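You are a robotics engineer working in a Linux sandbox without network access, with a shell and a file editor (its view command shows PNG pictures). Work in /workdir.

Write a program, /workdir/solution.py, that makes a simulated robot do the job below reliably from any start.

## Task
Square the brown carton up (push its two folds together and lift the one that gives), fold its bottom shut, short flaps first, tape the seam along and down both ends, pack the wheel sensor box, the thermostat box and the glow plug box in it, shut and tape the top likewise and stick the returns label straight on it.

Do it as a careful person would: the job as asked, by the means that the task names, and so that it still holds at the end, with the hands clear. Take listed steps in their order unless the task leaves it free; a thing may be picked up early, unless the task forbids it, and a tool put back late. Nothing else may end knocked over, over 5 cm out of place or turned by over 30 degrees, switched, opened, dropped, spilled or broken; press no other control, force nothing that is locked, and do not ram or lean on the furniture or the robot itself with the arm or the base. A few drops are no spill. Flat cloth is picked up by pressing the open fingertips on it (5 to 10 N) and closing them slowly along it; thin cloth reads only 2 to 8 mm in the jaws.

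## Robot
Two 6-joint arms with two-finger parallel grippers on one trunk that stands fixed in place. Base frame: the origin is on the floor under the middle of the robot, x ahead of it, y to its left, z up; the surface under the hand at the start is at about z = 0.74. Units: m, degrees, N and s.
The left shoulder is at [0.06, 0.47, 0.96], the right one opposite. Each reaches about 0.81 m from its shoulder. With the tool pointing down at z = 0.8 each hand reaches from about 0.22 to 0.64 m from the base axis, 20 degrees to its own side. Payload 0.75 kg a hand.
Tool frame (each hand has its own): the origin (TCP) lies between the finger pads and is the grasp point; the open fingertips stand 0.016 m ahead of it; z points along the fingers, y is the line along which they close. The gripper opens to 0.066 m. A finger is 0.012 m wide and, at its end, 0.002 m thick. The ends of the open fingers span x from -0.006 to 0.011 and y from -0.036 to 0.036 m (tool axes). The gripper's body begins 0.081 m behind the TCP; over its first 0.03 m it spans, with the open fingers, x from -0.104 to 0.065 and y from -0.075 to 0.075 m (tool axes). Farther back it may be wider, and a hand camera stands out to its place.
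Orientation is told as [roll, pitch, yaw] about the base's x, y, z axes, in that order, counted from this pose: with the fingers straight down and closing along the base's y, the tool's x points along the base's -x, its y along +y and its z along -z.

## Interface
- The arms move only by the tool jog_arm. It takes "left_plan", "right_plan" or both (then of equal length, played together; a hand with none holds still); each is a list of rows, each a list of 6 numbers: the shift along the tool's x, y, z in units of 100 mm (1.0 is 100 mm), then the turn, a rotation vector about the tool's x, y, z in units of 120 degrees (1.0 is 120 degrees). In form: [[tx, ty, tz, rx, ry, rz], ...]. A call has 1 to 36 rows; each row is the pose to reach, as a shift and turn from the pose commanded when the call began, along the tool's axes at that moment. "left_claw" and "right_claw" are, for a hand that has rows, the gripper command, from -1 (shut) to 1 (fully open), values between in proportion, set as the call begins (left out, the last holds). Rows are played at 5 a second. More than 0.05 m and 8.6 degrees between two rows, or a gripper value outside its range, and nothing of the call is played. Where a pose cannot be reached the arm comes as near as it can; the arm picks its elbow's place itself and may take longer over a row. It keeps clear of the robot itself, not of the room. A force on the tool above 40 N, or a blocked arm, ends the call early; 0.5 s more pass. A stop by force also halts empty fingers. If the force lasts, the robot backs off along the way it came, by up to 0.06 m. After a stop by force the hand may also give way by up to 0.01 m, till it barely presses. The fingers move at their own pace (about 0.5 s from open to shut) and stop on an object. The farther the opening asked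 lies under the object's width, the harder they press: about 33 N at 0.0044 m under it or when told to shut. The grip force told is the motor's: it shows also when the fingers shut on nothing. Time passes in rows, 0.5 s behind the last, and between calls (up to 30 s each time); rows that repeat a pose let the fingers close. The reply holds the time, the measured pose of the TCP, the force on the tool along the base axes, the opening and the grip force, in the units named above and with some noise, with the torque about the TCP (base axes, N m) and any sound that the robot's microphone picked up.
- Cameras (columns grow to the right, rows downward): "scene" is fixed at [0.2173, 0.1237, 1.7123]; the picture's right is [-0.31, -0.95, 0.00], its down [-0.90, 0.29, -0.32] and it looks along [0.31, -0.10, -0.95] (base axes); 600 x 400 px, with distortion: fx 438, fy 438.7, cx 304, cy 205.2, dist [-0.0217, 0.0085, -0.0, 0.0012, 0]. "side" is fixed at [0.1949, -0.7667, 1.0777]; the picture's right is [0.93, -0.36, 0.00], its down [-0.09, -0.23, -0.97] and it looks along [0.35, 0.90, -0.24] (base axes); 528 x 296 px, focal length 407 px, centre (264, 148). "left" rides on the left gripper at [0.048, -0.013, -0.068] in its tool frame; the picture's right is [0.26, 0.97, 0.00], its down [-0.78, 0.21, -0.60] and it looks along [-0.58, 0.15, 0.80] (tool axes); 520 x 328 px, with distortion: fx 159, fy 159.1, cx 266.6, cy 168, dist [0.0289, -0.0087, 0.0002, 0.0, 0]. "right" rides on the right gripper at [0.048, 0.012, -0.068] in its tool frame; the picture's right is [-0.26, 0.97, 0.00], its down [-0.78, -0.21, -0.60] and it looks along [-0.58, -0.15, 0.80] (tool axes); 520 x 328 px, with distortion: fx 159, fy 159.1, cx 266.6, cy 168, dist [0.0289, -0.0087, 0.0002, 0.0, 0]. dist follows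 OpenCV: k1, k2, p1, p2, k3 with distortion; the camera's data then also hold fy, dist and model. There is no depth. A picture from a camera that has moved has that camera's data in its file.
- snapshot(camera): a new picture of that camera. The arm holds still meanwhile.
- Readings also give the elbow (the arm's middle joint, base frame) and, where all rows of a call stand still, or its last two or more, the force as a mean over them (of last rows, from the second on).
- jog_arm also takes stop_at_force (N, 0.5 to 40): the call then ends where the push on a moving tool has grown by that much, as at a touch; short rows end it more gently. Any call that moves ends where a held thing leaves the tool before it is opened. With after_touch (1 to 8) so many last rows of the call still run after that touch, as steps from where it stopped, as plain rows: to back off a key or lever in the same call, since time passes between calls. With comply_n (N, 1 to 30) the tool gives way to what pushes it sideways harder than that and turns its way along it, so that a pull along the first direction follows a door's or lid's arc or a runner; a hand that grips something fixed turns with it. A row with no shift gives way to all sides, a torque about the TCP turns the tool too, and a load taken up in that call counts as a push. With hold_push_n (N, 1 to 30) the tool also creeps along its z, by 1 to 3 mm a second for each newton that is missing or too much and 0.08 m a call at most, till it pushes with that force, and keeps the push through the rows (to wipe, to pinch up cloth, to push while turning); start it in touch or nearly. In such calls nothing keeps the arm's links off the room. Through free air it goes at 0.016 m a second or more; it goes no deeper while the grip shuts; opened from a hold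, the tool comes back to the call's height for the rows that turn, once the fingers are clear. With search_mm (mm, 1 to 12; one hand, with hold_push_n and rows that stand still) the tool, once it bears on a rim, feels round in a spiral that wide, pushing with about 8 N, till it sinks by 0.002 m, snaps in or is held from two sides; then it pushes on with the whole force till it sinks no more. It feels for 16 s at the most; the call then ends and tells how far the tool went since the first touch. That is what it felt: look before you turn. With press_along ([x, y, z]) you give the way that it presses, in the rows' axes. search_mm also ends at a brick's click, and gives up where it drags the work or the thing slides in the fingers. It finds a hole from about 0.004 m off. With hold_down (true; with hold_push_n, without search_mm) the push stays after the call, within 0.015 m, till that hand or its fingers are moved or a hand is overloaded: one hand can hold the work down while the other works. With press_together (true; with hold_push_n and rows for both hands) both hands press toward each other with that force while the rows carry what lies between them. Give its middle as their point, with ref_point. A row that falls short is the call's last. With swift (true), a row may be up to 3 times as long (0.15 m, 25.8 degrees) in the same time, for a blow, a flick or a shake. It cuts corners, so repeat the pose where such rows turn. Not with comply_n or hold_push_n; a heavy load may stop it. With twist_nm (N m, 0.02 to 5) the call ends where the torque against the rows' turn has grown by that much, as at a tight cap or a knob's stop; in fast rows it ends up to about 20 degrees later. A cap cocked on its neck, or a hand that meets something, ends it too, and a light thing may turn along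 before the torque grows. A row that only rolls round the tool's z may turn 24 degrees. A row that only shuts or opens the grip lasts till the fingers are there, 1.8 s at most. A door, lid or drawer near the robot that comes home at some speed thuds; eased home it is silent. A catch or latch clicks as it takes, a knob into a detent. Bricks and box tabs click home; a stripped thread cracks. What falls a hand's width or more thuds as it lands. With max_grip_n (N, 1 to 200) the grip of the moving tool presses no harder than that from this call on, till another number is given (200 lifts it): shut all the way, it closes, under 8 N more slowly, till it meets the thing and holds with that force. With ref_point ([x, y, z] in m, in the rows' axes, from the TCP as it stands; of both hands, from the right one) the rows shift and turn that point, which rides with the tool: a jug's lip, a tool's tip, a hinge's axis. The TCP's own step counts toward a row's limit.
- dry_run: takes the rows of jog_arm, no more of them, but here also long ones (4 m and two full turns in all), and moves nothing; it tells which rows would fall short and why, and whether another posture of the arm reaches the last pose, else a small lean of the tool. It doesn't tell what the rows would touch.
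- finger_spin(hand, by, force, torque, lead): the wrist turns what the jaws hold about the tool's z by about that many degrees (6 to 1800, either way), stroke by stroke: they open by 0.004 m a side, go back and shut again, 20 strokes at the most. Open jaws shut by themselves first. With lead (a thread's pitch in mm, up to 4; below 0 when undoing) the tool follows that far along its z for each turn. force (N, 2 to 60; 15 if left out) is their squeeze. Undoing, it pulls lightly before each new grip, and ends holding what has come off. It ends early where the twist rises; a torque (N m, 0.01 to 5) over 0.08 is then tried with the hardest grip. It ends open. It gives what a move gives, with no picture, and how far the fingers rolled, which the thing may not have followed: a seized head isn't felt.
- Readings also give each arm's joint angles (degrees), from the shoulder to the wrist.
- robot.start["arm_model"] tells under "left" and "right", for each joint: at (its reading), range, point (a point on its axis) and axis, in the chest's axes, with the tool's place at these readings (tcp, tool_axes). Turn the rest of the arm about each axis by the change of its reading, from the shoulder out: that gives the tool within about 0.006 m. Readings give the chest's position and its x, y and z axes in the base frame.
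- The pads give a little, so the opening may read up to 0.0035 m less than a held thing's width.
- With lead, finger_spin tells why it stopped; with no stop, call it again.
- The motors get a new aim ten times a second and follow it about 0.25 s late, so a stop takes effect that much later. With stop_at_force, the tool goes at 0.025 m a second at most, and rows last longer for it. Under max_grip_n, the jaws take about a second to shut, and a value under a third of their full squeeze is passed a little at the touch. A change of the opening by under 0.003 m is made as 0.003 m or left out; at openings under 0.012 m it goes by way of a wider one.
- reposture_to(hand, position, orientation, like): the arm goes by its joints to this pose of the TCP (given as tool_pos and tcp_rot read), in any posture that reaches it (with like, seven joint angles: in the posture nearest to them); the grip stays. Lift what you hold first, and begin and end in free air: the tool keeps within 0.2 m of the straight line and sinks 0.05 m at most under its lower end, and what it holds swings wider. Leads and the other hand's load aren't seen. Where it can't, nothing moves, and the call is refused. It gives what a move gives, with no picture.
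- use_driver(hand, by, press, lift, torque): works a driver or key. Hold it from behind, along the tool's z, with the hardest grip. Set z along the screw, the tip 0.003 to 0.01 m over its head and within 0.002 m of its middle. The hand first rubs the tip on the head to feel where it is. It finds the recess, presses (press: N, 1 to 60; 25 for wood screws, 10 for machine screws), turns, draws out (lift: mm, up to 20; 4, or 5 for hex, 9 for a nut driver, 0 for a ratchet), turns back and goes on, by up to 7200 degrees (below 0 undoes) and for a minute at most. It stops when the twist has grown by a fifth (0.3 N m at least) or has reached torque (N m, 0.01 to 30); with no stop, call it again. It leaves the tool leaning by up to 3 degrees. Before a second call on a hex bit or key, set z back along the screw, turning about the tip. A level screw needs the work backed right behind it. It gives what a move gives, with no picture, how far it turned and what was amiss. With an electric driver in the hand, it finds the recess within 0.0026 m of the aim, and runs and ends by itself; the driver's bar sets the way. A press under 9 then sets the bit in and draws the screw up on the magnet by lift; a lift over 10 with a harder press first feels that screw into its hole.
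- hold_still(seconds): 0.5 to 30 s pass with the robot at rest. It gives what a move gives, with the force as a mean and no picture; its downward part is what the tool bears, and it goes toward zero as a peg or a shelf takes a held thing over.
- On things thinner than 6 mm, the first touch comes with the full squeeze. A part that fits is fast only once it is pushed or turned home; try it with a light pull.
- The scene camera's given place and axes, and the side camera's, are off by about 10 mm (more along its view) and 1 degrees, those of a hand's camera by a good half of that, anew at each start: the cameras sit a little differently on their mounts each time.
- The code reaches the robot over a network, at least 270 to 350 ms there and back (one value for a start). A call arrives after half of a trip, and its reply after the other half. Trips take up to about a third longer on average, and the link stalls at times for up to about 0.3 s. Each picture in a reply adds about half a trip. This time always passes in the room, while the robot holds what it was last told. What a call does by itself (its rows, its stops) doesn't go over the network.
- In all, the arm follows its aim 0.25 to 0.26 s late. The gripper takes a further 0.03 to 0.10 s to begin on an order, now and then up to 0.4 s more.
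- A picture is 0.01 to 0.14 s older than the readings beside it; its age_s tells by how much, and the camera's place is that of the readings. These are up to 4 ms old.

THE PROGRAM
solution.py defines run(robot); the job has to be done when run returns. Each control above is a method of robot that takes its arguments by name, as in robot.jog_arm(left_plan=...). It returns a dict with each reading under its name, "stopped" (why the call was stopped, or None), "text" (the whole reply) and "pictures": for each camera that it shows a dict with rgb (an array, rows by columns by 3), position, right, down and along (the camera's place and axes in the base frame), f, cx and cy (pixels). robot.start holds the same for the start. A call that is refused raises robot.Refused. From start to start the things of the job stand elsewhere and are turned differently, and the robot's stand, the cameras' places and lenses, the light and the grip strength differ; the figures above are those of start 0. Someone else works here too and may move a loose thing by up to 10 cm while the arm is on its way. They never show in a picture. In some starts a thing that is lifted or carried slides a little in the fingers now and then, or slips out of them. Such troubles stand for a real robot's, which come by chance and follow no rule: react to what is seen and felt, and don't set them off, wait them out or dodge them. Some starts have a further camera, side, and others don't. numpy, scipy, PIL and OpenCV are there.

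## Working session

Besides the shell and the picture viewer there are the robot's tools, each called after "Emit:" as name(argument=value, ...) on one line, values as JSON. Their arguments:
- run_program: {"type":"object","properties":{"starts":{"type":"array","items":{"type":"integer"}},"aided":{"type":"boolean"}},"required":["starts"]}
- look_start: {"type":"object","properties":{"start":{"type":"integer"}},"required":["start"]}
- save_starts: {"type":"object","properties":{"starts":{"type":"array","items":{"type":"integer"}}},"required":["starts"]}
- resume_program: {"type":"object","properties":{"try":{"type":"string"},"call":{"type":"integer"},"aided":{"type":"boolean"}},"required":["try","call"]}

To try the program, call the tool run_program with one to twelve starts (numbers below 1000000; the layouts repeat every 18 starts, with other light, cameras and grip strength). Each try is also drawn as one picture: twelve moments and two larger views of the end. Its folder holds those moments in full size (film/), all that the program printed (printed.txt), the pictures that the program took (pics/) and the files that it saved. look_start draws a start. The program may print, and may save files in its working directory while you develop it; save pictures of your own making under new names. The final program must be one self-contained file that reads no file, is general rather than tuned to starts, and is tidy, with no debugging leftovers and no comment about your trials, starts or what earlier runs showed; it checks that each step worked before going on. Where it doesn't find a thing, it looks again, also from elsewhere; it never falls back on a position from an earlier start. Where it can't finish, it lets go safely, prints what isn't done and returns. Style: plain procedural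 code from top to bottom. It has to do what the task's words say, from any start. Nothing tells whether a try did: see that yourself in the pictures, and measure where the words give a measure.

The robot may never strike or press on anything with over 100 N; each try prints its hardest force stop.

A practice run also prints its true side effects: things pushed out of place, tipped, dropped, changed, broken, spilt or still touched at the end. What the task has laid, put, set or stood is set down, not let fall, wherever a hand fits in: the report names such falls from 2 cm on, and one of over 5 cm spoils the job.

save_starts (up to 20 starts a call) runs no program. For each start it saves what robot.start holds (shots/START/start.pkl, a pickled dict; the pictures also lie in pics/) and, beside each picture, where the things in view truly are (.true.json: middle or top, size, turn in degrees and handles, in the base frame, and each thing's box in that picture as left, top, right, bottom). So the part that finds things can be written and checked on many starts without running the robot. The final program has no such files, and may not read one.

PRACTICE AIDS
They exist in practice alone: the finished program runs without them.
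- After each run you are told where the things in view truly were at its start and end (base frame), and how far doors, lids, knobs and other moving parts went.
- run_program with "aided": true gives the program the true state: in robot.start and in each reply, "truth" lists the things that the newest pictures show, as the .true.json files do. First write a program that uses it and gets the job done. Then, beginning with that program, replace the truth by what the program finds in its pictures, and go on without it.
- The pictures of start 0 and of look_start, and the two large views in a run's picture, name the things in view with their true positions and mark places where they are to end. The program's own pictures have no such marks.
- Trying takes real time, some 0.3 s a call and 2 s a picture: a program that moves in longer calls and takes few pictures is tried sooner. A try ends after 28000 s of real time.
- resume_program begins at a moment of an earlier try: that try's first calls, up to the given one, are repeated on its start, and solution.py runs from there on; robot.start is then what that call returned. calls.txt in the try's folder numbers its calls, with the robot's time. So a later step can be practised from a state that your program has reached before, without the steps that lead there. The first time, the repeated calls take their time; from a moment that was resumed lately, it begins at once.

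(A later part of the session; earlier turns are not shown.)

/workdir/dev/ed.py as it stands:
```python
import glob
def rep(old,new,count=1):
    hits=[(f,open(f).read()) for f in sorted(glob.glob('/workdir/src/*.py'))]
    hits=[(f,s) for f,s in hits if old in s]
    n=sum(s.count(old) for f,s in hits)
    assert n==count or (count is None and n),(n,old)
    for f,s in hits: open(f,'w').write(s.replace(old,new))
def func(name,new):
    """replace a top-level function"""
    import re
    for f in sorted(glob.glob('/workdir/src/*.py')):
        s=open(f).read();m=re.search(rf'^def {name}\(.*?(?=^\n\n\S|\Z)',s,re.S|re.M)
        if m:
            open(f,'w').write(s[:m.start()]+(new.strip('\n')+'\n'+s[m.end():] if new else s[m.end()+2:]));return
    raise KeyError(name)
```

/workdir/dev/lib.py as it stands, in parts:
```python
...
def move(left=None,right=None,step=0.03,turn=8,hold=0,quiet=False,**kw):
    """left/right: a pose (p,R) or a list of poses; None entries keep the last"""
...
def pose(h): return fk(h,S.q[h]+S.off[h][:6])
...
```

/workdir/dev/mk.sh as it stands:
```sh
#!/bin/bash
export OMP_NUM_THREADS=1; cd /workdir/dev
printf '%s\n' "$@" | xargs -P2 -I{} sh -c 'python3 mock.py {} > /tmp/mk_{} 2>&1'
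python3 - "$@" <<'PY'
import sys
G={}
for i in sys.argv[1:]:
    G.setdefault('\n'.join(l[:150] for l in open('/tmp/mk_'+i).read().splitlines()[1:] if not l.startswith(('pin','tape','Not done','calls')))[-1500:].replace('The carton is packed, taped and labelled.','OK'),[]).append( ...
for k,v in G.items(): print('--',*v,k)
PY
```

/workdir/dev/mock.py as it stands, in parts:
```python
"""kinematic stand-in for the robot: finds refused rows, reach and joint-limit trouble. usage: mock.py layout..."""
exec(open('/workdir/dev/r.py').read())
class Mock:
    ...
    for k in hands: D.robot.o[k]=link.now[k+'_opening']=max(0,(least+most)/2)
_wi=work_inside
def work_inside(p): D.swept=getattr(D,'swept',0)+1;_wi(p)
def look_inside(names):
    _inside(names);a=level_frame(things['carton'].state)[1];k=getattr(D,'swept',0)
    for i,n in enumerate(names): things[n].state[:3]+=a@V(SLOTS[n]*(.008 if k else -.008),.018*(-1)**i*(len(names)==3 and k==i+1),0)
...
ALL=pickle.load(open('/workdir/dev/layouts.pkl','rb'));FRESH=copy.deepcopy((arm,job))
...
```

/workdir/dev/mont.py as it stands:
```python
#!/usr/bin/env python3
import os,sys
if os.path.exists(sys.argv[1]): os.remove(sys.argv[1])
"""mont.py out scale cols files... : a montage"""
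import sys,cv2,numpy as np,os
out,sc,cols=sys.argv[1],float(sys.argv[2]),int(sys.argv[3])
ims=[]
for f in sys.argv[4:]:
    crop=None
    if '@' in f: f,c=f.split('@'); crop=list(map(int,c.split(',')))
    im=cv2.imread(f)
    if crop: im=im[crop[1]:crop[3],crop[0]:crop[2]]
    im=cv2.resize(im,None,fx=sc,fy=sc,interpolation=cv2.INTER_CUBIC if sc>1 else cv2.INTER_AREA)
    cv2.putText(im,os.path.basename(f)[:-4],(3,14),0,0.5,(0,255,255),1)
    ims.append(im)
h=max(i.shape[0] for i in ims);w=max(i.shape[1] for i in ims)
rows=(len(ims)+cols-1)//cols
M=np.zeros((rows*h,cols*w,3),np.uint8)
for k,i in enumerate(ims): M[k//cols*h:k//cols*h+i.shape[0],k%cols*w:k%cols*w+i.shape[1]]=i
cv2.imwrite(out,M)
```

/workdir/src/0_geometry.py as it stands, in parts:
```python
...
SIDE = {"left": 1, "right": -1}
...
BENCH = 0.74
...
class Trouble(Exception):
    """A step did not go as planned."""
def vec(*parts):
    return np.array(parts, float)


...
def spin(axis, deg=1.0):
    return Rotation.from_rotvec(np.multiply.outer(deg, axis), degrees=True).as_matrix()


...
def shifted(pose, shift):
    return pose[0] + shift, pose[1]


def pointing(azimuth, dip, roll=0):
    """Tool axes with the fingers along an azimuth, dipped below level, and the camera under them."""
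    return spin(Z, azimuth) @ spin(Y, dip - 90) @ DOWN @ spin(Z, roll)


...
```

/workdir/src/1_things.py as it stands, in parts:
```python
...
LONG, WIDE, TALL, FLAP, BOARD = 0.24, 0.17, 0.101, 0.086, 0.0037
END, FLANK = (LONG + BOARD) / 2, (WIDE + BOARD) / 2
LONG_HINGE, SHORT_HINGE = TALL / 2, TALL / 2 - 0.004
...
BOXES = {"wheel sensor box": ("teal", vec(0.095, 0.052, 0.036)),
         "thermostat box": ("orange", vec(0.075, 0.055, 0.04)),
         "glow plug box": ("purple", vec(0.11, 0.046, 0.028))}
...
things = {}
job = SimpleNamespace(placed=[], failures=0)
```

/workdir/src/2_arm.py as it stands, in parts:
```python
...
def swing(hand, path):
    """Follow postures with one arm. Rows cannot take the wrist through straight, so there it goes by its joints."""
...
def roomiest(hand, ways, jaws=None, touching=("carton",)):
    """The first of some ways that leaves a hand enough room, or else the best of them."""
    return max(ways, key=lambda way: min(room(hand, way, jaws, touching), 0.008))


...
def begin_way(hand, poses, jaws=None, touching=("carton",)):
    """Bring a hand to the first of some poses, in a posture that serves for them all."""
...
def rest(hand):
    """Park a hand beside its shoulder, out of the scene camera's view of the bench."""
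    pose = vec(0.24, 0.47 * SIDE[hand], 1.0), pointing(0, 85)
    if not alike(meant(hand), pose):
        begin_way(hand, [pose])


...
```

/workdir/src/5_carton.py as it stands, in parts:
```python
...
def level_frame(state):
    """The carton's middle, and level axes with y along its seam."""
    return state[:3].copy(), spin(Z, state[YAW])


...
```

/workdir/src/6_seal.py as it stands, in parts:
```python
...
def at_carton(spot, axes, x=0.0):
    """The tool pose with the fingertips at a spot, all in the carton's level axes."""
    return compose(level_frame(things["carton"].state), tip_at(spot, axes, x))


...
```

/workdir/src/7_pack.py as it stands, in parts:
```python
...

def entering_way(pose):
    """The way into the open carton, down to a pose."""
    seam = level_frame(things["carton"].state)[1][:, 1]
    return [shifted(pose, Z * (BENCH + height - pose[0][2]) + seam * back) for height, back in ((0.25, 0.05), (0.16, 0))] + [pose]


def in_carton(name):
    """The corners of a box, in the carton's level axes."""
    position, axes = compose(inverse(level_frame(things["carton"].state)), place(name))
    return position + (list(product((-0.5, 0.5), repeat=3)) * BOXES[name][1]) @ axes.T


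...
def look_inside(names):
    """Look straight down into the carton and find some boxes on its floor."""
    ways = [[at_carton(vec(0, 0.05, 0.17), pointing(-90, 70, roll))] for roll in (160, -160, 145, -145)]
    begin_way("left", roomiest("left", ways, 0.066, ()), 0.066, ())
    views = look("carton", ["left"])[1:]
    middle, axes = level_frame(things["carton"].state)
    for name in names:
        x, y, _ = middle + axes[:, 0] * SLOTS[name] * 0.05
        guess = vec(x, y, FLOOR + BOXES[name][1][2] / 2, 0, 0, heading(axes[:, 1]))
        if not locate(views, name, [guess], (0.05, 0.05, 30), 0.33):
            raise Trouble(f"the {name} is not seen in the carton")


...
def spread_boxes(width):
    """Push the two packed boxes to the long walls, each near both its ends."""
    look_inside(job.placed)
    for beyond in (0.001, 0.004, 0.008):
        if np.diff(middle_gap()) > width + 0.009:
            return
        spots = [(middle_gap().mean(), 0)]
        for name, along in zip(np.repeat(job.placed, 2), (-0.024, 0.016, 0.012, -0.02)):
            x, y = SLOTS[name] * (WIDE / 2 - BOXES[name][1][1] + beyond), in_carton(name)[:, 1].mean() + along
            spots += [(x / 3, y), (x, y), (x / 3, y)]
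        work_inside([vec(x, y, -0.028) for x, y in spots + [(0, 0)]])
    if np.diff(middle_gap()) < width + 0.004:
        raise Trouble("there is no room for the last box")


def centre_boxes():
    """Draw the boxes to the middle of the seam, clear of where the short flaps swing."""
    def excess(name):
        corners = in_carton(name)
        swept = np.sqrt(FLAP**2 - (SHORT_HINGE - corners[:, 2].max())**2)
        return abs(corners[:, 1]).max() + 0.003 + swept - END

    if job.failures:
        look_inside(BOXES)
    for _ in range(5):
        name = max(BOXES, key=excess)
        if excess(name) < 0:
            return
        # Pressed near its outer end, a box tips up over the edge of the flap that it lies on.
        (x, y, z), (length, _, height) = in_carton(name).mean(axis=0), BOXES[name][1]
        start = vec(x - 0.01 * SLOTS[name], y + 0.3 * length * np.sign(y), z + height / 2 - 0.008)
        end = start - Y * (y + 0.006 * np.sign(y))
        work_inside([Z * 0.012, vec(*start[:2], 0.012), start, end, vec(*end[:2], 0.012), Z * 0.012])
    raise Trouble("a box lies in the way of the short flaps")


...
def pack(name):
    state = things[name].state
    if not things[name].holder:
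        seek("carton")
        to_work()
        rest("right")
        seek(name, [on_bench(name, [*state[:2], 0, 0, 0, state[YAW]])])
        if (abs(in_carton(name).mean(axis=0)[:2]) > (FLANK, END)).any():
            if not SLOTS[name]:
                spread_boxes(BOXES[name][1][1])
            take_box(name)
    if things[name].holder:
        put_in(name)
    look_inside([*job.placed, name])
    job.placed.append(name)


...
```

Emit:
run_program(starts=[100,102,111,115])

```text
start 100: the program ran to its end; ended at 1541 s after 543 calls; force stops 0; side effects: none; picture: runs/090_start100/film.png
truly, at the start (base frame, m): brown carton middle [0.48, 0.065, 0.742], turned -90.0 degrees; wheel sensor box middle [0.423, 0.237, 0.758], turned -172.0 degrees; brown carton inside top [0.435, 0.065, 0.828], turned -90.0 degrees; thermostat box middle [0.47, 0.325, 0.76], turned -157.0 degrees; glow plug box middle [0.597, 0.332, 0.754], turned -98.0 degrees; returns label middle [0.405, -0.33, 0.815], turned -90.0 degrees; brown carton back bottom flap middle [0.386, -0.105, 0.752], turned to 0.0 degrees (shut 90.0, open 0.0); brown carton right bottom flap middle [0.39, -0.14, 0.745], turned to -0.0 degrees (shut 90.0, open 0.0); brown carton front bottom flap middle [0.386, 0.065, 0.742], turned to 0.0 degrees (shut 90.0, open 0.0); brown carton back wall middle [0.48, -0.105, 0.752], turned to 178.0 degrees (shut 90.0, open 0.0); brown carton left bottom flap middle [0.39, 0.1, 0.749], turned to 0.0 degrees (shut 90.0, open 0.0); brown carton left wall middle [0.48, 0.1, 0.749], turned to 2.0 degrees (shut 90.0, open 0.0); brown carton left top flap middle [0.57, 0.1, 0.749], turned to 0.0 degrees (shut 90.0, open 0.0); label feeder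 middle [0.431, -0.33, 0.777], turned -90.0 degrees; brown carton front top flap middle [0.574, 0.065, 0.742], turned to 0.0 degrees (shut 90.0, open 0.0); brown carton back top flap middle [0.574, -0.105, 0.752], turned to 0.0 degrees (shut 90.0, open 0.0)
truly, at the end (base frame, m): brown carton middle [0.508, 0.003, 0.792], turned -55.0 degrees; wheel sensor box middle [0.394, -0.079, 0.765], turned 125.0 degrees; brown carton inside top [0.437, -0.046, 0.748], turned -55.0 degrees; thermostat box middle [0.486, -0.023, 0.766], turned 126.0 degrees; glow plug box middle [0.438, -0.051, 0.761], turned 125.0 degrees; returns label middle [0.405, -0.074, 0.845], turned -146.0 degrees; label feeder middle [0.431, -0.33, 0.777], turned -90.0 degrees; brown carton back wall middle [0.369, -0.101, 0.792], turned to 92.2 degrees (shut 90.0, open 0.0)
truly, parts that move: brown carton back bottom flap turns from 90 (shut) to 0 (open) degrees: 0 at the start, 0 to 90.3 on the way, 90 at the end; brown carton right bottom flap turns from 90 (shut) to 0 (open) degrees: -0 at the start, -0 to 146.9 on the way, 89.7 at the end; brown carton front bottom flap turns from 90 (shut) to 0 (open) degrees: 0 at the start, -0.8 to 90.3 on the way, 90 at the end; brown carton back wall turns from 90 (shut) to 0 (open) degrees: 178 at the start, 45 to 178 on the way, 92.2 at the end; brown carton left bottom flap turns from 90 (shut) to 0 (open) degrees: 0 at the start, -0.8 to 152.6 on the way, 89.7 at the end; brown carton left wall turns from 90 (shut) to 0 (open) degrees: 2 at the start, 2 to 135 on the way, 87.8 at the end; brown carton left top flap turns from 90 (shut) to 0 (open) degrees: 0 at the start, -0.1 to 146.5 on the way, 89.9 at the end; brown carton front top flap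 turns from 90 (shut) to 0 (open) degrees: 0 at the start, -0.6 to 90.3 on the way, 90.2 at the end
Trouble while shutting and taping the bottom: the tape does not lie all along the seam and down both ends.
Trouble while packing the thermostat box: the thermostat box does not get down to the carton's floor.
The carton is packed, taped and labelled.

start 102: the program ran to its end; ended at 1190 s after 433 calls; force stops 2, the hardest at 40 N; side effects: returns gun is still touched; picture: runs/090_start102/film.png
truly, at the start (base frame, m): wheel sensor box middle [0.428, 0.38, 0.758], turned -163.0 degrees; brown carton inside top [0.435, 0.065, 0.828], turned -90.0 degrees; thermostat box middle [0.455, 0.254, 0.76], turned 81.0 degrees; glow plug box middle [0.575, 0.259, 0.754], turned -76.0 degrees; returns label middle [0.405, -0.33, 0.815], turned -90.0 degrees; brown carton left bottom flap middle [0.39, 0.1, 0.749], turned to 0.0 degrees (shut 90.0, open 0.0); brown carton front bottom flap middle [0.386, 0.065, 0.742], turned to 0.0 degrees (shut 90.0, open 0.0); brown carton left wall middle [0.48, 0.1, 0.749], turned to 2.0 degrees (shut 90.0, open 0.0); brown carton back bottom flap middle [0.386, -0.105, 0.752], turned to 0.0 degrees (shut 90.0, open 0.0); brown carton left top flap middle [0.57, 0.1, 0.749], turned to 0.0 degrees (shut 90.0, open 0.0); brown carton right bottom flap middle [0.39, -0.14, 0.745], turned to -0.0 degrees (shut 90.0, open 0.0); brown carton front top flap middle [0.574, 0.065, 0.742], turned to 0.0 degrees (shut 90.0, open 0.0); brown carton back wall middle [0.48, -0.105, 0.752], turned to 178.0 degrees (shut 90.0, open 0.0); label feeder middle [0.431, -0.33, 0.777], turned -90.0 degrees; brown carton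 back top flap middle [0.574, -0.105, 0.752], turned to 0.0 degrees (shut 90.0, open 0.0); brown carton right top flap middle [0.57, -0.14, 0.745], turned to -0.0 degrees (shut 90.0, open 0.0)
truly, at the end (base frame, m): brown carton middle [0.507, -0.009, 0.792], turned -58.0 degrees; wheel sensor box middle [0.389, -0.088, 0.765], turned -57.0 degrees; brown carton inside top [0.433, -0.054, 0.748], turned -58.0 degrees; thermostat box middle [0.481, -0.033, 0.765], turned -59.0 degrees; glow plug box middle [0.433, -0.059, 0.761], turned -58.0 degrees; returns label middle [0.405, -0.33, 0.815], turned -90.0 degrees; red tape gun middle [0.337, 0.161, 0.891], turned -69.0 degrees; brown carton left wall middle [0.37, 0.047, 0.792], turned to 87.8 degrees (shut 90.0, open 0.0); brown carton left top flap middle [0.394, 0.011, 0.838], turned to 91.1 degrees (shut 90.0, open 0.0); brown carton left bottom flap middle [0.394, 0.011, 0.745], turned to 89.7 degrees (shut 90.0, open 0.0); brown carton front top flap middle [0.47, -0.032, 0.843], turned to 90.2 degrees (shut 90.0, open 0.0); brown carton back top flap middle [0.399, -0.083, 0.843], turned to 90.2 degrees (shut 90.0, open 0.0); brown carton front bottom flap middle [0.47, -0.032, 0.742], turned to 90.0 degrees (shut 90.0, open 0.0); brown carton back wall middle [0.362, -0.105, 0.792], turned to 92.2 degrees (shut 90.0, open 0.0); brown carton back bottom flap middle [0.399, -0.083, 0.742], turned to 90.0 degrees (shut 90.0, open 0.0); brown carton right top flap middle [0.474, -0.125, 0.839], turned to 90.0 degrees (shut 90.0, open 0.0)
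truly, parts that move: brown carton left bottom flap turns from 90 (shut) to 0 (open) degrees: 0 at the start, -0.7 to 153 on the way, 89.7 at the end; brown carton front bottom flap turns from 90 (shut) to 0 (open) degrees: 0 at the start, -1.1 to 90.3 on the way, 90 at the end; brown carton left wall turns from 90 (shut) to 0 (open) degrees: 2 at the start, 2 to 135 on the way, 87.8 at the end; brown carton back bottom flap turns from 90 (shut) to 0 (open) degrees: 0 at the start, -0.7 to 90.3 on the way, 90 at the end; brown carton left top flap turns from 90 (shut) to 0 (open) degrees: 0 at the start, 0 to 149.7 on the way, 91.1 at the end; brown carton right bottom flap turns from 90 (shut) to 0 (open) degrees: -0 at the start, -0.2 to 146.6 on the way, 89.7 at the end; brown carton front top flap turns from 90 (shut) to 0 (open) degrees: 0 at the start, -0.5 to 90.2 on the way, 90.2 at the end; brown carton back wall turns from 90 (shut) to 0 (open) degrees: 178 at the start, 45 to 178 on the way, 92.2 at the end
Trouble while shutting and taping the top: stopped in row 12 (right hand): the arm was blocked; the commanded pose is now the measured one.
Trouble while backing off: stopped in row 5 (right hand): the arm was blocked; the commanded pose is now the measured one.
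Trouble while backing off: stopped in row 5 (right hand): the arm was blocked; the commanded pose is now the measured one.
Trouble while shutting and taping the top: the right hand has no room or reach for its work.
Trouble while backing off: stopped in row 4 (right hand): the arm was blocked; the commanded pose is now the measured one.
Trouble while backing off: stopped in row 7 (right hand): the arm was blocked; the commanded pose is now the measured one.
Trouble while shutting and taping the top: the right hand has no room or reach for its work.
Trouble while backing off: stopped in row 6 (right hand): the arm was blocked; the commanded pose is now the measured one.
Trouble while backing off: stopped in row 6 (right hand): the arm was blocked; the commanded pose is now the measured one.
Trouble while shutting and taping the top: the right hand has no room or reach for its work.
Trouble while backing off: stopped in row 5 (right hand): the force on the tool passed its limit at 40 N (the readings are from after the stop); the commanded pose is now the measured one.
Trouble while backing off: stopped in row 5 (right hand): the force on the tool passed its limit at 40 N (the readings are from after the stop); the commanded pose is now the measured one.
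Trouble while putting the gun back: stopped in row 7 (right hand): the arm was blocked; the commanded pose is now the measured one.
Trouble while taking the hands clear: the right hand has no room or reach for its work.
Not done: shutting and taping the top, sticking the label on, taking the hands clear

start 111: the program ran to its end; ended at 1799 s after 564 calls; force stops 0; side effects: none; picture: runs/090_start111/film.png
truly, at the start (base frame, m): brown carton middle [0.342, 0.123, 0.742], turned -70.0 degrees; wheel sensor box middle [0.54, 0.288, 0.758], turned -61.0 degrees; brown carton inside top [0.3, 0.108, 0.828], turned -70.0 degrees; thermostat box middle [0.281, 0.35, 0.76], turned -110.0 degrees; glow plug box middle [0.497, 0.391, 0.754], turned 172.0 degrees; returns label middle [0.278, -0.364, 0.815], turned -80.0 degrees; brown carton back bottom flap middle [0.311, -0.069, 0.752], turned to 0.0 degrees (shut 90.0, open 0.0); brown carton front bottom flap middle [0.254, 0.091, 0.742], turned to 0.0 degrees (shut 90.0, open 0.0); brown carton back wall middle [0.399, -0.037, 0.752], turned to 178.0 degrees (shut 90.0, open 0.0); brown carton left bottom flap middle [0.246, 0.126, 0.749], turned to 0.0 degrees (shut 90.0, open 0.0); brown carton right wall middle [0.411, -0.07, 0.745], turned to 2.0 degrees (shut 90.0, open 0.0); brown carton left wall middle [0.331, 0.156, 0.749], turned to 2.0 degrees (shut 90.0, open 0.0); brown carton back top flap middle [0.488, -0.006, 0.752], turned to 0.0 degrees (shut 90.0, open 0.0); brown carton left top flap middle [0.415, 0.186, 0.749], turned to 0.0 degrees (shut 90.0, open 0.0); brown carton front top flap middle [0.431, 0.154, 0.742], turned to 0.0 degrees (shut 90.0, open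 0.0); label feeder middle [0.304, -0.359, 0.777], turned -80.0 degrees
truly, at the end (base frame, m): brown carton middle [0.493, -0.038, 0.792], turned -47.0 degrees; wheel sensor box middle [0.383, -0.132, 0.764], turned -45.0 degrees; brown carton inside top [0.429, -0.097, 0.748], turned -47.0 degrees; thermostat box middle [0.467, -0.057, 0.765], turned -46.0 degrees; glow plug box middle [0.427, -0.098, 0.761], turned 132.0 degrees; returns label middle [0.278, -0.364, 0.815], turned -80.0 degrees; label feeder middle [0.304, -0.359, 0.777], turned -80.0 degrees; brown carton back top flap middle [0.368, -0.161, 0.886], turned to -1.5 degrees (shut 90.0, open 0.0); brown carton back wall middle [0.369, -0.16, 0.792], turned to 92.2 degrees (shut 90.0, open 0.0); brown carton right top flap middle [0.514, -0.189, 0.882], turned to -0.3 degrees (shut 90.0, open 0.0); red tape gun middle [0.581, -0.436, 0.769], turned -98.0 degrees
truly, parts that move: brown carton back bottom flap turns from 90 (shut) to 0 (open) degrees: 0 at the start, 0 to 90.3 on the way, 90 at the end; brown carton front bottom flap turns from 90 (shut) to 0 (open) degrees: 0 at the start, 0 to 90.3 on the way, 90 at the end; brown carton back wall turns from 90 (shut) to 0 (open) degrees: 178 at the start, 45 to 178 on the way, 92.2 at the end; brown carton left bottom flap turns from 90 (shut) to 0 (open) degrees: 0 at the start, -0.4 to 153.1 on the way, 89.7 at the end; brown carton right wall turns from 90 (shut) to 0 (open) degrees: 2 at the start, 2 to 135 on the way, 87.8 at the end; brown carton left wall turns from 90 (shut) to 0 (open) degrees: 2 at the start, 2 to 135 on the way, 87.8 at the end; brown carton back top flap turns from 90 (shut) to 0 (open) degrees: 0 at the start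, -2.8 to 1.9 on the way, -1.5 at the end; brown carton left top flap turns from 90 (shut) to 0 (open) degrees: 0 at the start, -1.5 to 0.3 on the way, -1.4 at the end
Trouble while squaring the carton: a move fell short.
Trouble while squaring the carton: a move fell short.
Trouble while centring the boxes: a box lies in the way of the short flaps.
Trouble while centring the boxes: a box lies in the way of the short flaps.
Trouble while centring the boxes: a box lies in the way of the short flaps.
Trouble while centring the boxes: a box lies in the way of the short flaps.
Not done: centring the boxes, folding the top's short flaps, shutting and taping the top, sticking the label on, taking the hands clear

start 115: the program ran to its end; ended at 1342 s after 473 calls; force stops 0; side effects: none; picture: runs/090_start115/film.png
truly, at the start (base frame, m): brown carton middle [0.455, 0.062, 0.742], turned -83.0 degrees; wheel sensor box middle [0.353, 0.289, 0.758], turned 137.0 degrees; brown carton inside top [0.41, 0.056, 0.828], turned -83.0 degrees; thermostat box middle [0.455, 0.259, 0.76], turned -87.0 degrees; glow plug box middle [0.413, 0.416, 0.754], turned 74.0 degrees; returns label middle [0.31, -0.367, 0.815], turned -94.0 degrees; brown carton back bottom flap middle [0.382, -0.119, 0.752], turned to 0.0 degrees (shut 90.0, open 0.0); brown carton right bottom flap middle [0.391, -0.153, 0.745], turned to -0.0 degrees (shut 90.0, open 0.0); brown carton front bottom flap middle [0.362, 0.05, 0.742], turned to 0.0 degrees (shut 90.0, open 0.0); brown carton back wall middle [0.476, -0.107, 0.752], turned to 178.0 degrees (shut 90.0, open 0.0); brown carton left bottom flap middle [0.361, 0.085, 0.749], turned to 0.0 degrees (shut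 90.0, open 0.0); brown carton left wall middle [0.45, 0.096, 0.749], turned to 2.0 degrees (shut 90.0, open 0.0); brown carton back top flap middle [0.569, -0.096, 0.752], turned to 0.0 degrees (shut 90.0, open 0.0); brown carton front top flap middle [0.548, 0.073, 0.742], turned to 0.0 degrees (shut 90.0, open 0.0); brown carton left top flap middle [0.54, 0.107, 0.749], turned to 0.0 degrees (shut 90.0, open 0.0); label feeder middle [0.336, -0.368, 0.777], turned -94.0 degrees
truly, at the end (base frame, m): brown carton middle [0.515, 0.004, 0.792], turned -56.0 degrees; wheel sensor box middle [0.399, -0.079, 0.765], turned 123.0 degrees; brown carton inside top [0.443, -0.045, 0.748], turned -56.0 degrees; thermostat box middle [0.486, -0.014, 0.765], turned -54.0 degrees; glow plug box middle [0.443, -0.049, 0.761], turned -56.0 degrees; returns label middle [0.41, -0.073, 0.845], turned -146.0 degrees; label feeder middle [0.336, -0.368, 0.777], turned -94.0 degrees; red tape gun middle [0.541, -0.44, 0.769], turned -104.0 degrees; brown carton back wall middle [0.375, -0.099, 0.792], turned to 92.2 degrees (shut 90.0, open 0.0)
truly, parts that move: brown carton back bottom flap turns from 90 (shut) to 0 (open) degrees: 0 at the start, 0 to 90.3 on the way, 90 at the end; brown carton right bottom flap turns from 90 (shut) to 0 (open) degrees: -0 at the start, -0 to 147.1 on the way, 89.7 at the end; brown carton front bottom flap turns from 90 (shut) to 0 (open) degrees: 0 at the start, -0.2 to 90.3 on the way, 90 at the end; brown carton back wall turns from 90 (shut) to 0 (open) degrees: 178 at the start, 45 to 178 on the way, 92.2 at the end; brown carton left bottom flap turns from 90 (shut) to 0 (open) degrees: 0 at the start, -0.3 to 150.8 on the way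, 89.7 at the end; brown carton left wall turns from 90 (shut) to 0 (open) degrees: 2 at the start, 2 to 135 on the way, 87.8 at the end; brown carton back top flap turns from 90 (shut) to 0 (open) degrees: 0 at the start, -2.9 to 90.3 on the way, 90.2 at the end; brown carton front top flap turns from 90 (shut) to 0 (open) degrees: 0 at the start, 0 to 90.2 on the way, 90.1 at the end
The carton is packed, taped and labelled.
```

```bash
cd /workdir; ls runs/090_start102; ls runs/090_start102/pics | tail -12; ls runs/090_start102/film; tail -32 runs/090_start102/calls.txt | cut -c1-220
```

```text
calls.txt
film
film.png
pics
printed.txt
solution.py
432_left.json
432_left.png
436_right.json
436_right.png
437_scene.json
437_scene.png
438_left.json
438_left.png
445_right.json
445_right.png
446_scene.json
446_scene.png
00_0s.png
01_111s.png
02_257s.png
03_451s.png
04_576s.png
05_687s.png
06_770s.png
07_823s.png
08_927s.png
09_1018s.png
10_1091s.png
11_1190s.png
402 1100.9 s jog_arm
403 1104.0 s jog_arm
404 1107.0 s jog_arm
405 1107.3 s snapshot
406 1107.8 s snapshot
407 1108.3 s snapshot
408 1116.8 s jog_arm
409 1118.0 s jog_arm
410 1121.1 s jog_arm
411 1123.3 s jog_arm
412 1129.6 s jog_arm
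413 1132.0 s jog_arm
414 1132.3 s snapshot
415 1132.8 s snapshot
416 1139.3 s jog_arm
417 1142.2 s jog_arm
418 1144.4 s jog_arm
419 1146.4 s jog_arm
420 1148.7 s jog_arm
421 1151.9 s jog_arm
422 1154.2 s jog_arm
423 1159.0 s jog_arm
424 1163.4 s jog_arm
425 1168.7 s jog_arm
426 1171.7 s jog_arm
427 1174.0 s jog_arm
428 1176.3 s jog_arm
429 1179.2 s jog_arm
430 1181.9 s jog_arm
431 1184.7 s jog_arm
432 1187.4 s jog_arm
433 1189.7 s jog_arm
```

View /workdir/runs/090_start102/film.png

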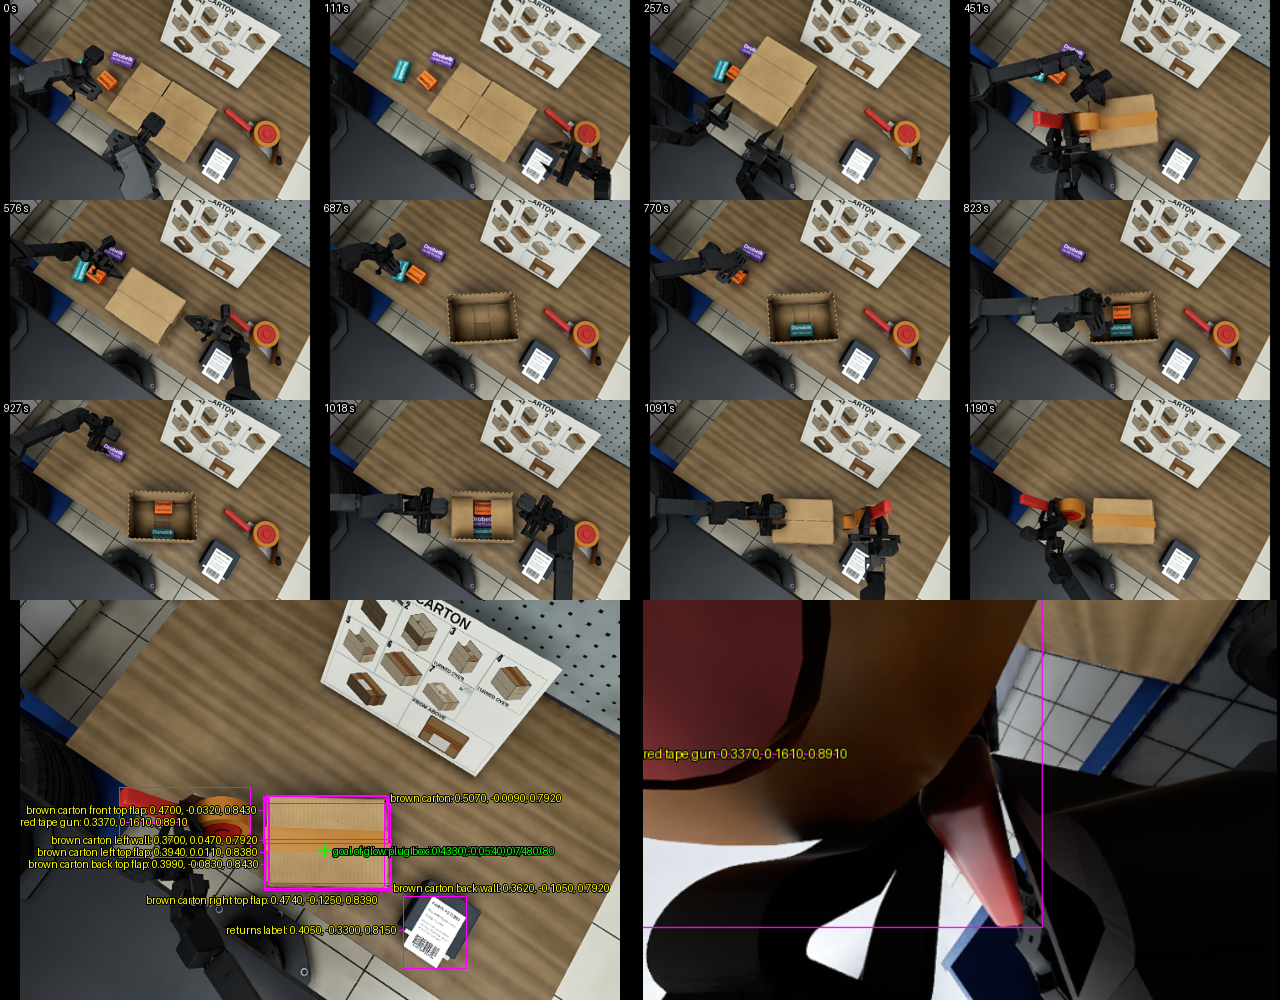

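```bash
cd /workdir && cat runs/090_start102/pics/445_right.json | head -c 700; echo; cat runs/090_start102/printed.txt | head -5 | cut -c1-200; python3 dev/mont.py v/a.png 1.2 2 runs/090_start102/pics/436_right.png runs/090_start102/pics/445_right.png runs/090_start102/pics/446_scene.png@60,100,400,380 runs/090_start102/film/11_1190s.png@60,100,400,380
```

```text
{"position": [0.2933, 0.0573, 0.9868], "right": [-0.5354, 0.8349, -0.1277], "down": [-0.5673, -0.2434, 0.7867], "along": [0.6258, 0.4936, 0.6039], "f": 159.0, "cx": 266.6, "cy": 168.0, "fy": 159.1, "dist": [0.0289, -0.0087, 0.0002, 0.0, 0], "model": "radial", "age_s": 0.03}
Trouble while shutting and taping the top: stopped in row 12 (right hand): the arm was blocked; the commanded pose is now the measured one.
Trouble while backing off: stopped in row 5 (right hand): the arm was blocked; the commanded pose is now the measured one.
Trouble while backing off: stopped in row 5 (right hand): the arm was blocked; the commanded pose is now the measured one.
Trouble while shutting and taping the top: the right hand has no room or reach for its work.
Trouble while backing off: stopped in row 4 (right hand): the arm was blocked; the commanded pose is now the measured one.
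```

View /workdir/v/a.png

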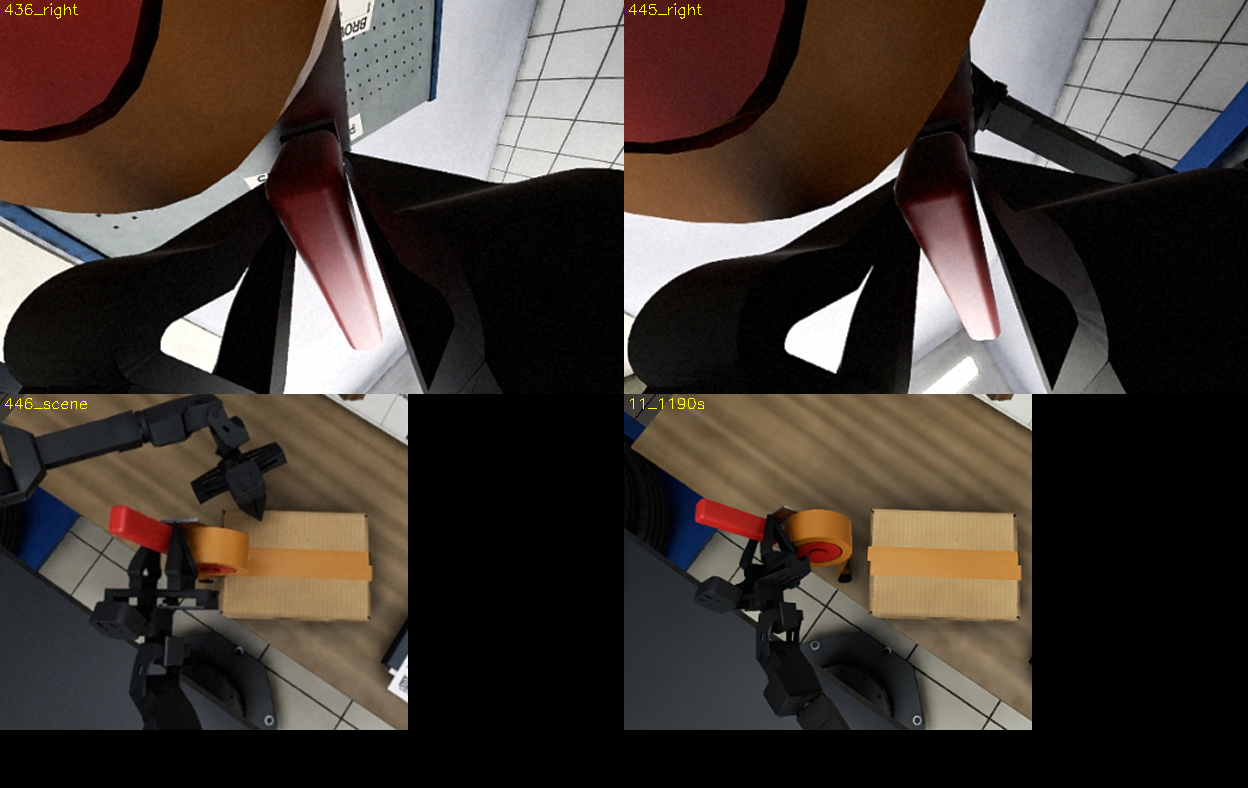

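```bash
cd /workdir && ls runs/090_start111/pics/*left.png | tail -60 | sed 's/.*\///' | tr '\n' ' '; echo; ls runs/090_start100/pics/*.png | sed 's/.*\///; s/.png//; s/_//; s/cene//; s/eft//; s/ight//' | tr '\n' ' '
```

```text
108_left.png 124_left.png 136_left.png 146_left.png 153_left.png 163_left.png 173_left.png 180_left.png 187_left.png 193_left.png 207_left.png 210_left.png 216_left.png 249_left.png 255_left.png 259_left.png 268_left.png 283_left.png 292_left.png 299_left.png 308_left.png 316_left.png 322_left.png 323_left.png 330_left.png 338_left.png 343_left.png 351_left.png 352_left.png 358_left.png 363_left.png 373_left.png 383_left.png 388_left.png 394_left.png 395_left.png 402_left.png 411_left.png 420_left.png 429_left.png 438_left.png 447_left.png 450_left.png 459_left.png 468_left.png 477_left.png 486_left.png 495_left.png 498_left.png 507_left.png 516_left.png 525_left.png 534_left.png 543_left.png 546_left.png 555_left.png 564_left.png 573_left.png 582_left.png 591_left.png 
000l 000r 000s 000side 004s 007l 009l 012l 017l 023l 025l 028l 032l 034l 038r 041r 043r 048r 053r 056r 059r 063r 065r 068s 074s 075l 076r 079s 087s 088l 089r 105s 106l 107r 108s 117s 118l 119r 127s 128l 129r 134s 135l 136r 144s 145l 146r 147s 153s 154l 155r 160s 161l 162r 167s 168l 169r 173s 174l 175r 178s 179r 187s 188l 189r 190s 191l 195r 196s 197l 205r 206s 223s 224r 229s 230l 231r 234s 235s 236s 241s 242l 243r 247s 248l 249r 252s 253r 261s 262l 263r 264s 265l 269r 270s 271l 278r 279s 296s 297r 302s 303l 304r 305s 308s 309l 310r 312s 313l 314r 321s 322l 323r 327s 336s 337l 338r 345s 346l 347r 352s 353l 354r 361s 362l 363r 364s 366s 369s 370l 375s 376l 377l 383s 384l 385s 386s 389s 390l 395s 396l 397l 401s 402l 403l 408s 409l 410s 411s 413s 414l 423s 424l 429s 430l 437s 438l 439l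 445s 446l 447s 452s 453l 454r 458s 459l 460r 467s 468l 469r 473s 474l 475r 480s 481r 489s 490l 491r 492s 493l 497r 498s 499l 506r 507s 523s 524r 529s 530l 531r 534s 535s 538s 539r 549s 550r 551l 564s 565l 570s 571l 572s 573l 
```

```bash
cd /workdir && P=runs/090_start111/pics; Q=runs/090_start100/pics; C=@130,0,400,230; python3 dev/mont.py v/a.png 1 6 $P/330_left.png$C $P/358_left.png$C $P/373_left.png$C $P/383_left.png$C $P/402_left.png$C $P/591_left.png$C $Q/230_left.png$C $Q/231_right.png$C $Q/229_scene.png@170,80,440,310 $Q/397_left.png$C $Q/403_left.png$C $Q/409_left.png$C
```

```text
(no output)
```

View /workdir/v/a.png

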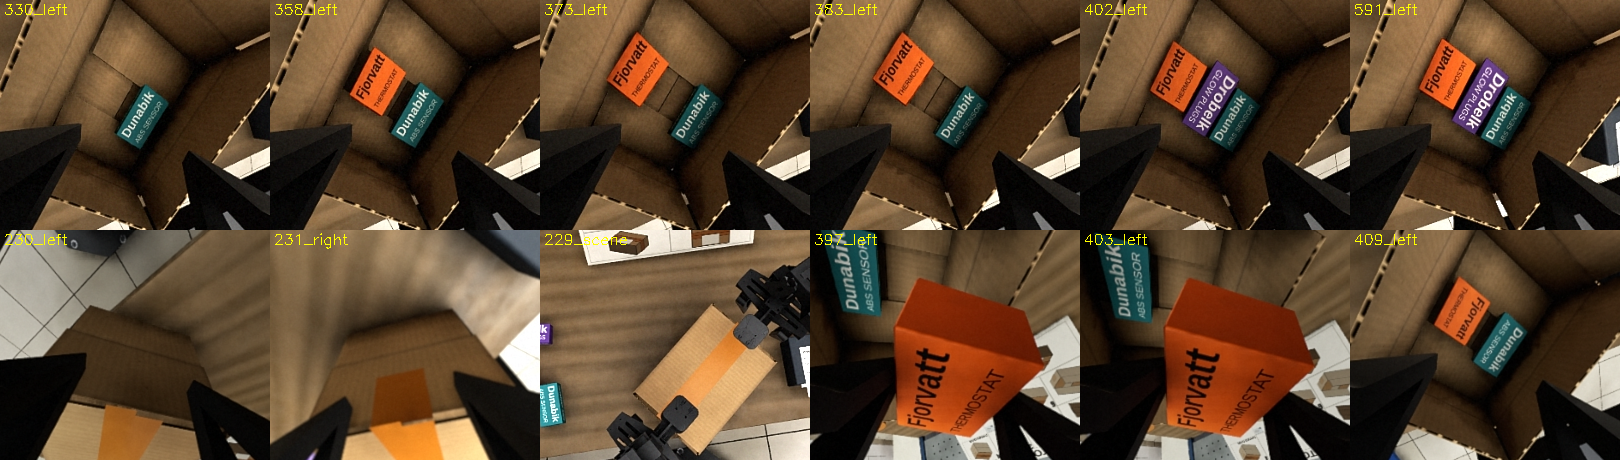

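```bash
cd /workdir && cat > /tmp/e.py <<'EOF'
import sys; sys.path.insert(0,'/workdir/dev')
from ed import *
func('entering_way','''
def entering_way(pose, hand="left"):
    """The way into the open carton, down to a pose."""
    seam = level_frame(things["carton"].state)[1][:, 1] * SIDE[hand]
    return [shifted(pose, Z * (BENCH + height - pose[0][2]) + seam * back) for height, back in ((0.25, 0.05), (0.16, 0))] + [pose]
''')
func('work_inside','''
def work_inside(hand, spots):
    """Take the shut fingertips through some spots in the carton, leaning so that the hand stays in its middle."""
    def way_at(dip):
        poses = [at_carton(vec(x, y, z), spin(Y, np.clip(-550 * x, -20, 20)) @ pointing(-90 * side, dip + 200 * y * side), 0.006)
                 for x, y, z in spots]
        return entering_way(poses[0], hand) + poses[1:-1] + entering_way(poses[-1], hand)[::-1]

    side = SIDE[hand]
    rest("right" if hand == "left" else "left")
    way = roomiest(hand, map(way_at, (68, 64, 60, 72)), 0, ("carton", *BOXES))
    begin_way(hand, way, 0, ("carton", *BOXES))
    move({hand: way[:3]}, step=0.015, free=True)
    move({hand: way[2:-2]}, step=0.006, turn=4)
    move({hand: way[-2:]}, free=True)
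    look_inside(job.placed)
''')
rep('''        work_inside([vec(x, y, -0.028) for x, y in spots + [(0, 0)]])''','''        work_inside("left", [(x, y, -0.028) for x, y in spots + [(0, 0)]])''')
rep('''    ways = [[at_carton(vec(0, 0.05, 0.17),''','''    rest("right")
    ways = [[at_carton(vec(0, 0.05, 0.17),''')
func('centre_boxes','''
def centre_boxes():
    """Push the boxes by their ends to the middle of the seam, clear of where the short flaps swing."""
    def overhang(name):
        corners = in_carton(name)
        swept = np.sqrt(FLAP**2 - (SHORT_HINGE - corners[:, 2].max())**2)
        return abs(corners[:, 1]).max() + swept - END

    if job.failures:
        look_inside(BOXES)
    for beyond in (0.001, 0.002, 0.004):
        for name in [name for name in BOXES if overhang(name) > -0.003]:
            (x, y, z), side = in_carton(name).mean(axis=0), np.sign(in_carton(name)[:, 1].mean())
            x, end = np.clip(x, -0.044, 0.044), side * (BOXES[name][1][0] / 2 + 0.012 - beyond)
            start = end + y + side * 0.012
            work_inside("left" if side > 0 else "right", [(0, 0, 0.012), (x, start, 0.012), (x, start, z + 0.002), (x, end, z + 0.002),
                                                          (x, start, z + 0.002), (x, start, 0.012), (0, 0, 0.012)])
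    if max(map(overhang, BOXES)) > 0:
        raise Trouble("a box lies in the way of the short flaps")
''')
EOF
python3 /tmp/e.py; sed -n 1,200p dev/mock.py | cut -c1-220
```

```text
"""kinematic stand-in for the robot: finds refused rows, reach and joint-limit trouble. usage: mock.py layout..."""
exec(open('/workdir/dev/r.py').read())
class Mock:
    class Refused(Exception): pass
    def __init__(s):
        s.cmd={k:(V(.35,.3*SIDE[k],1),pointing(0,90)) for k in SIDE};s.q={k:postures(k,s.cmd[k])[0] for k in SIDE};s.o={k:.066 for k in SIDE};s.t=0;s.start=s.reply();s.said={}
        for k in SIDE: s.cmd[k]=aim_for(k,s.q[k],np.zeros(6))
    def reply(s):
        r=dict(time_s=s.t,stopped=None,text='time_s\nheard: rip snap')
        for k in SIDE:
            p,R=tool(k,s.q[k]);r.update({k+'_tool_pos':p,k+'_tcp_rot':Rotation.from_matrix(R@DOWN).as_euler('xyz',degrees=True),k+'_contact_force':V(0,0,0),k+'_moment':V(0,0,0),k+'_opening':s.o[k],k+'_finger_force':23,k+
        return r
    def say(s,what,k,val,*a):
        key=(stack(),what,k)
        if key not in s.said or val<s.said[key][0]: s.said[key]=(val,*a)
    def follow(s,k,c):
        q=posture_near(k,c,s.q[k])
        if (q<LOW).any() or (q>HIGH).any(): s.say('joint limit',k,0,q.round())
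        if np.abs(q-s.q[k]).max()>35: s.say('jump',k,0,s.q[k].round(),q.round())
        lo,hi=[2*q-posture_near(k,aim_for(k,q,np.ones(6)*e),q) for e in(1,-1)]
        s.q[k]=np.clip(s.q[k],lo,hi)
    def check(s,ks):
        keep={k:arm[k].q for k in SIDE}
        for k in SIDE: arm[k].q=s.q[k]
        for k in ks:
            for n,g in zip(gapnames(),gaps(k,meant_joints(k)[None],s.o[k])[0]):
                travelling='travel' in stack()
                if g<(-.002 if travelling else -1 if n.startswith(('carton','label')) else -.016 if n.startswith('bench') else 0): s.say(n.rstrip('0123456789'),k,round(g,3))
        for k in SIDE: arm[k].q=keep[k]
    def jog_arm(s,**a):
        ks=[k for k in SIDE if k+'_plan' in a];c0=dict(s.cmd)
        for i in range(len(a[ks[0]+'_plan'])):
            for k in ks:
                if k+'_claw' in a: s.o[k]=(a[k+'_claw']+1)*.033
                p0,R0=c0[k];r=a[k+'_plan'][i]
                c=(p0+R0@V(*r[:3])/10,R0@spin(V(*r[3:])*120))
                if norm(c[0]-s.cmd[k][0])>.05 or norm(turn_between(c[1],s.cmd[k][1]))>8.6: raise s.Refused('long row')
                s.cmd[k]=c;s.follow(k,c)
            s.t+=.2
            if i%2==0: s.check(ks)
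        s.t+=.85
        return s.reply()
    def reposture_to(s,hand,position,orientation,like):
        s.cmd[hand]=(V(*position),Rotation.from_euler('xyz',orientation,degrees=True).as_matrix()@DOWN);s.q[hand]=np.delete(like,2);s.follow(hand,s.cmd[hand]);s.t+=2;return s.reply()
    def hold_still(s,seconds): s.t+=seconds;return s.reply()
def snapshot(camera,*a): return SimpleNamespace(camera=camera)
def in_view(v,n): return 1
def fit(*a): pass
def agreement(*a): return 1
def look_in_hand(*a): pass
def scan_flaps(*a): pass
def tape_share(*a): return 1
def locate(views,name,guesses,*a):
    s=things[name].state
    s[:]=LAY.pop(name) if name in LAY else min(guesses,key=lambda g:abs(g-s).sum());return True
def grip(hands,force,least,most):
    for k in hands: D.robot.o[k]=link.now[k+'_opening']=max(0,(least+most)/2)
_wi=work_inside
def work_inside(p): D.swept=getattr(D,'swept',0)+1;_wi(p)
def look_inside(names):
    _inside(names);a=level_frame(things['carton'].state)[1];k=getattr(D,'swept',0)
    for i,n in enumerate(names): things[n].state[:3]+=a@V(SLOTS[n]*(.008 if k else -.008),.018*(-1)**i*(len(names)==3 and k==i+1),0)
D.mock=True
ALL=pickle.load(open('/workdir/dev/layouts.pkl','rb'));FRESH=copy.deepcopy((arm,job))
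QUIET=('fold_long','other'),('take_label','feeder'),('draw_tape','other'),('pin_lower','bench'),('_gun','bench'),('_gun','gun'),('take_box','box'),('pack:','box'),('centre_','box')
for i in sys.argv[1:]:
    LAY=dict(ALL[int(i)]);a,j=copy.deepcopy(FRESH);arm.update(a);vars(job).update(vars(j));D.n=0;m=Mock();t=time.process_time()
    print('--- layout',i);go(m,tries=1)
    for k,v in m.said.items():
        if 'travel' in k[0] or not any(a in k[0] and k[1].endswith(b) for a,b in QUIET): print('  ',*k,*v)
    print(f'calls {D.n} robot {m.t:.0f}s cpu {time.process_time()-t:.0f}s')
```

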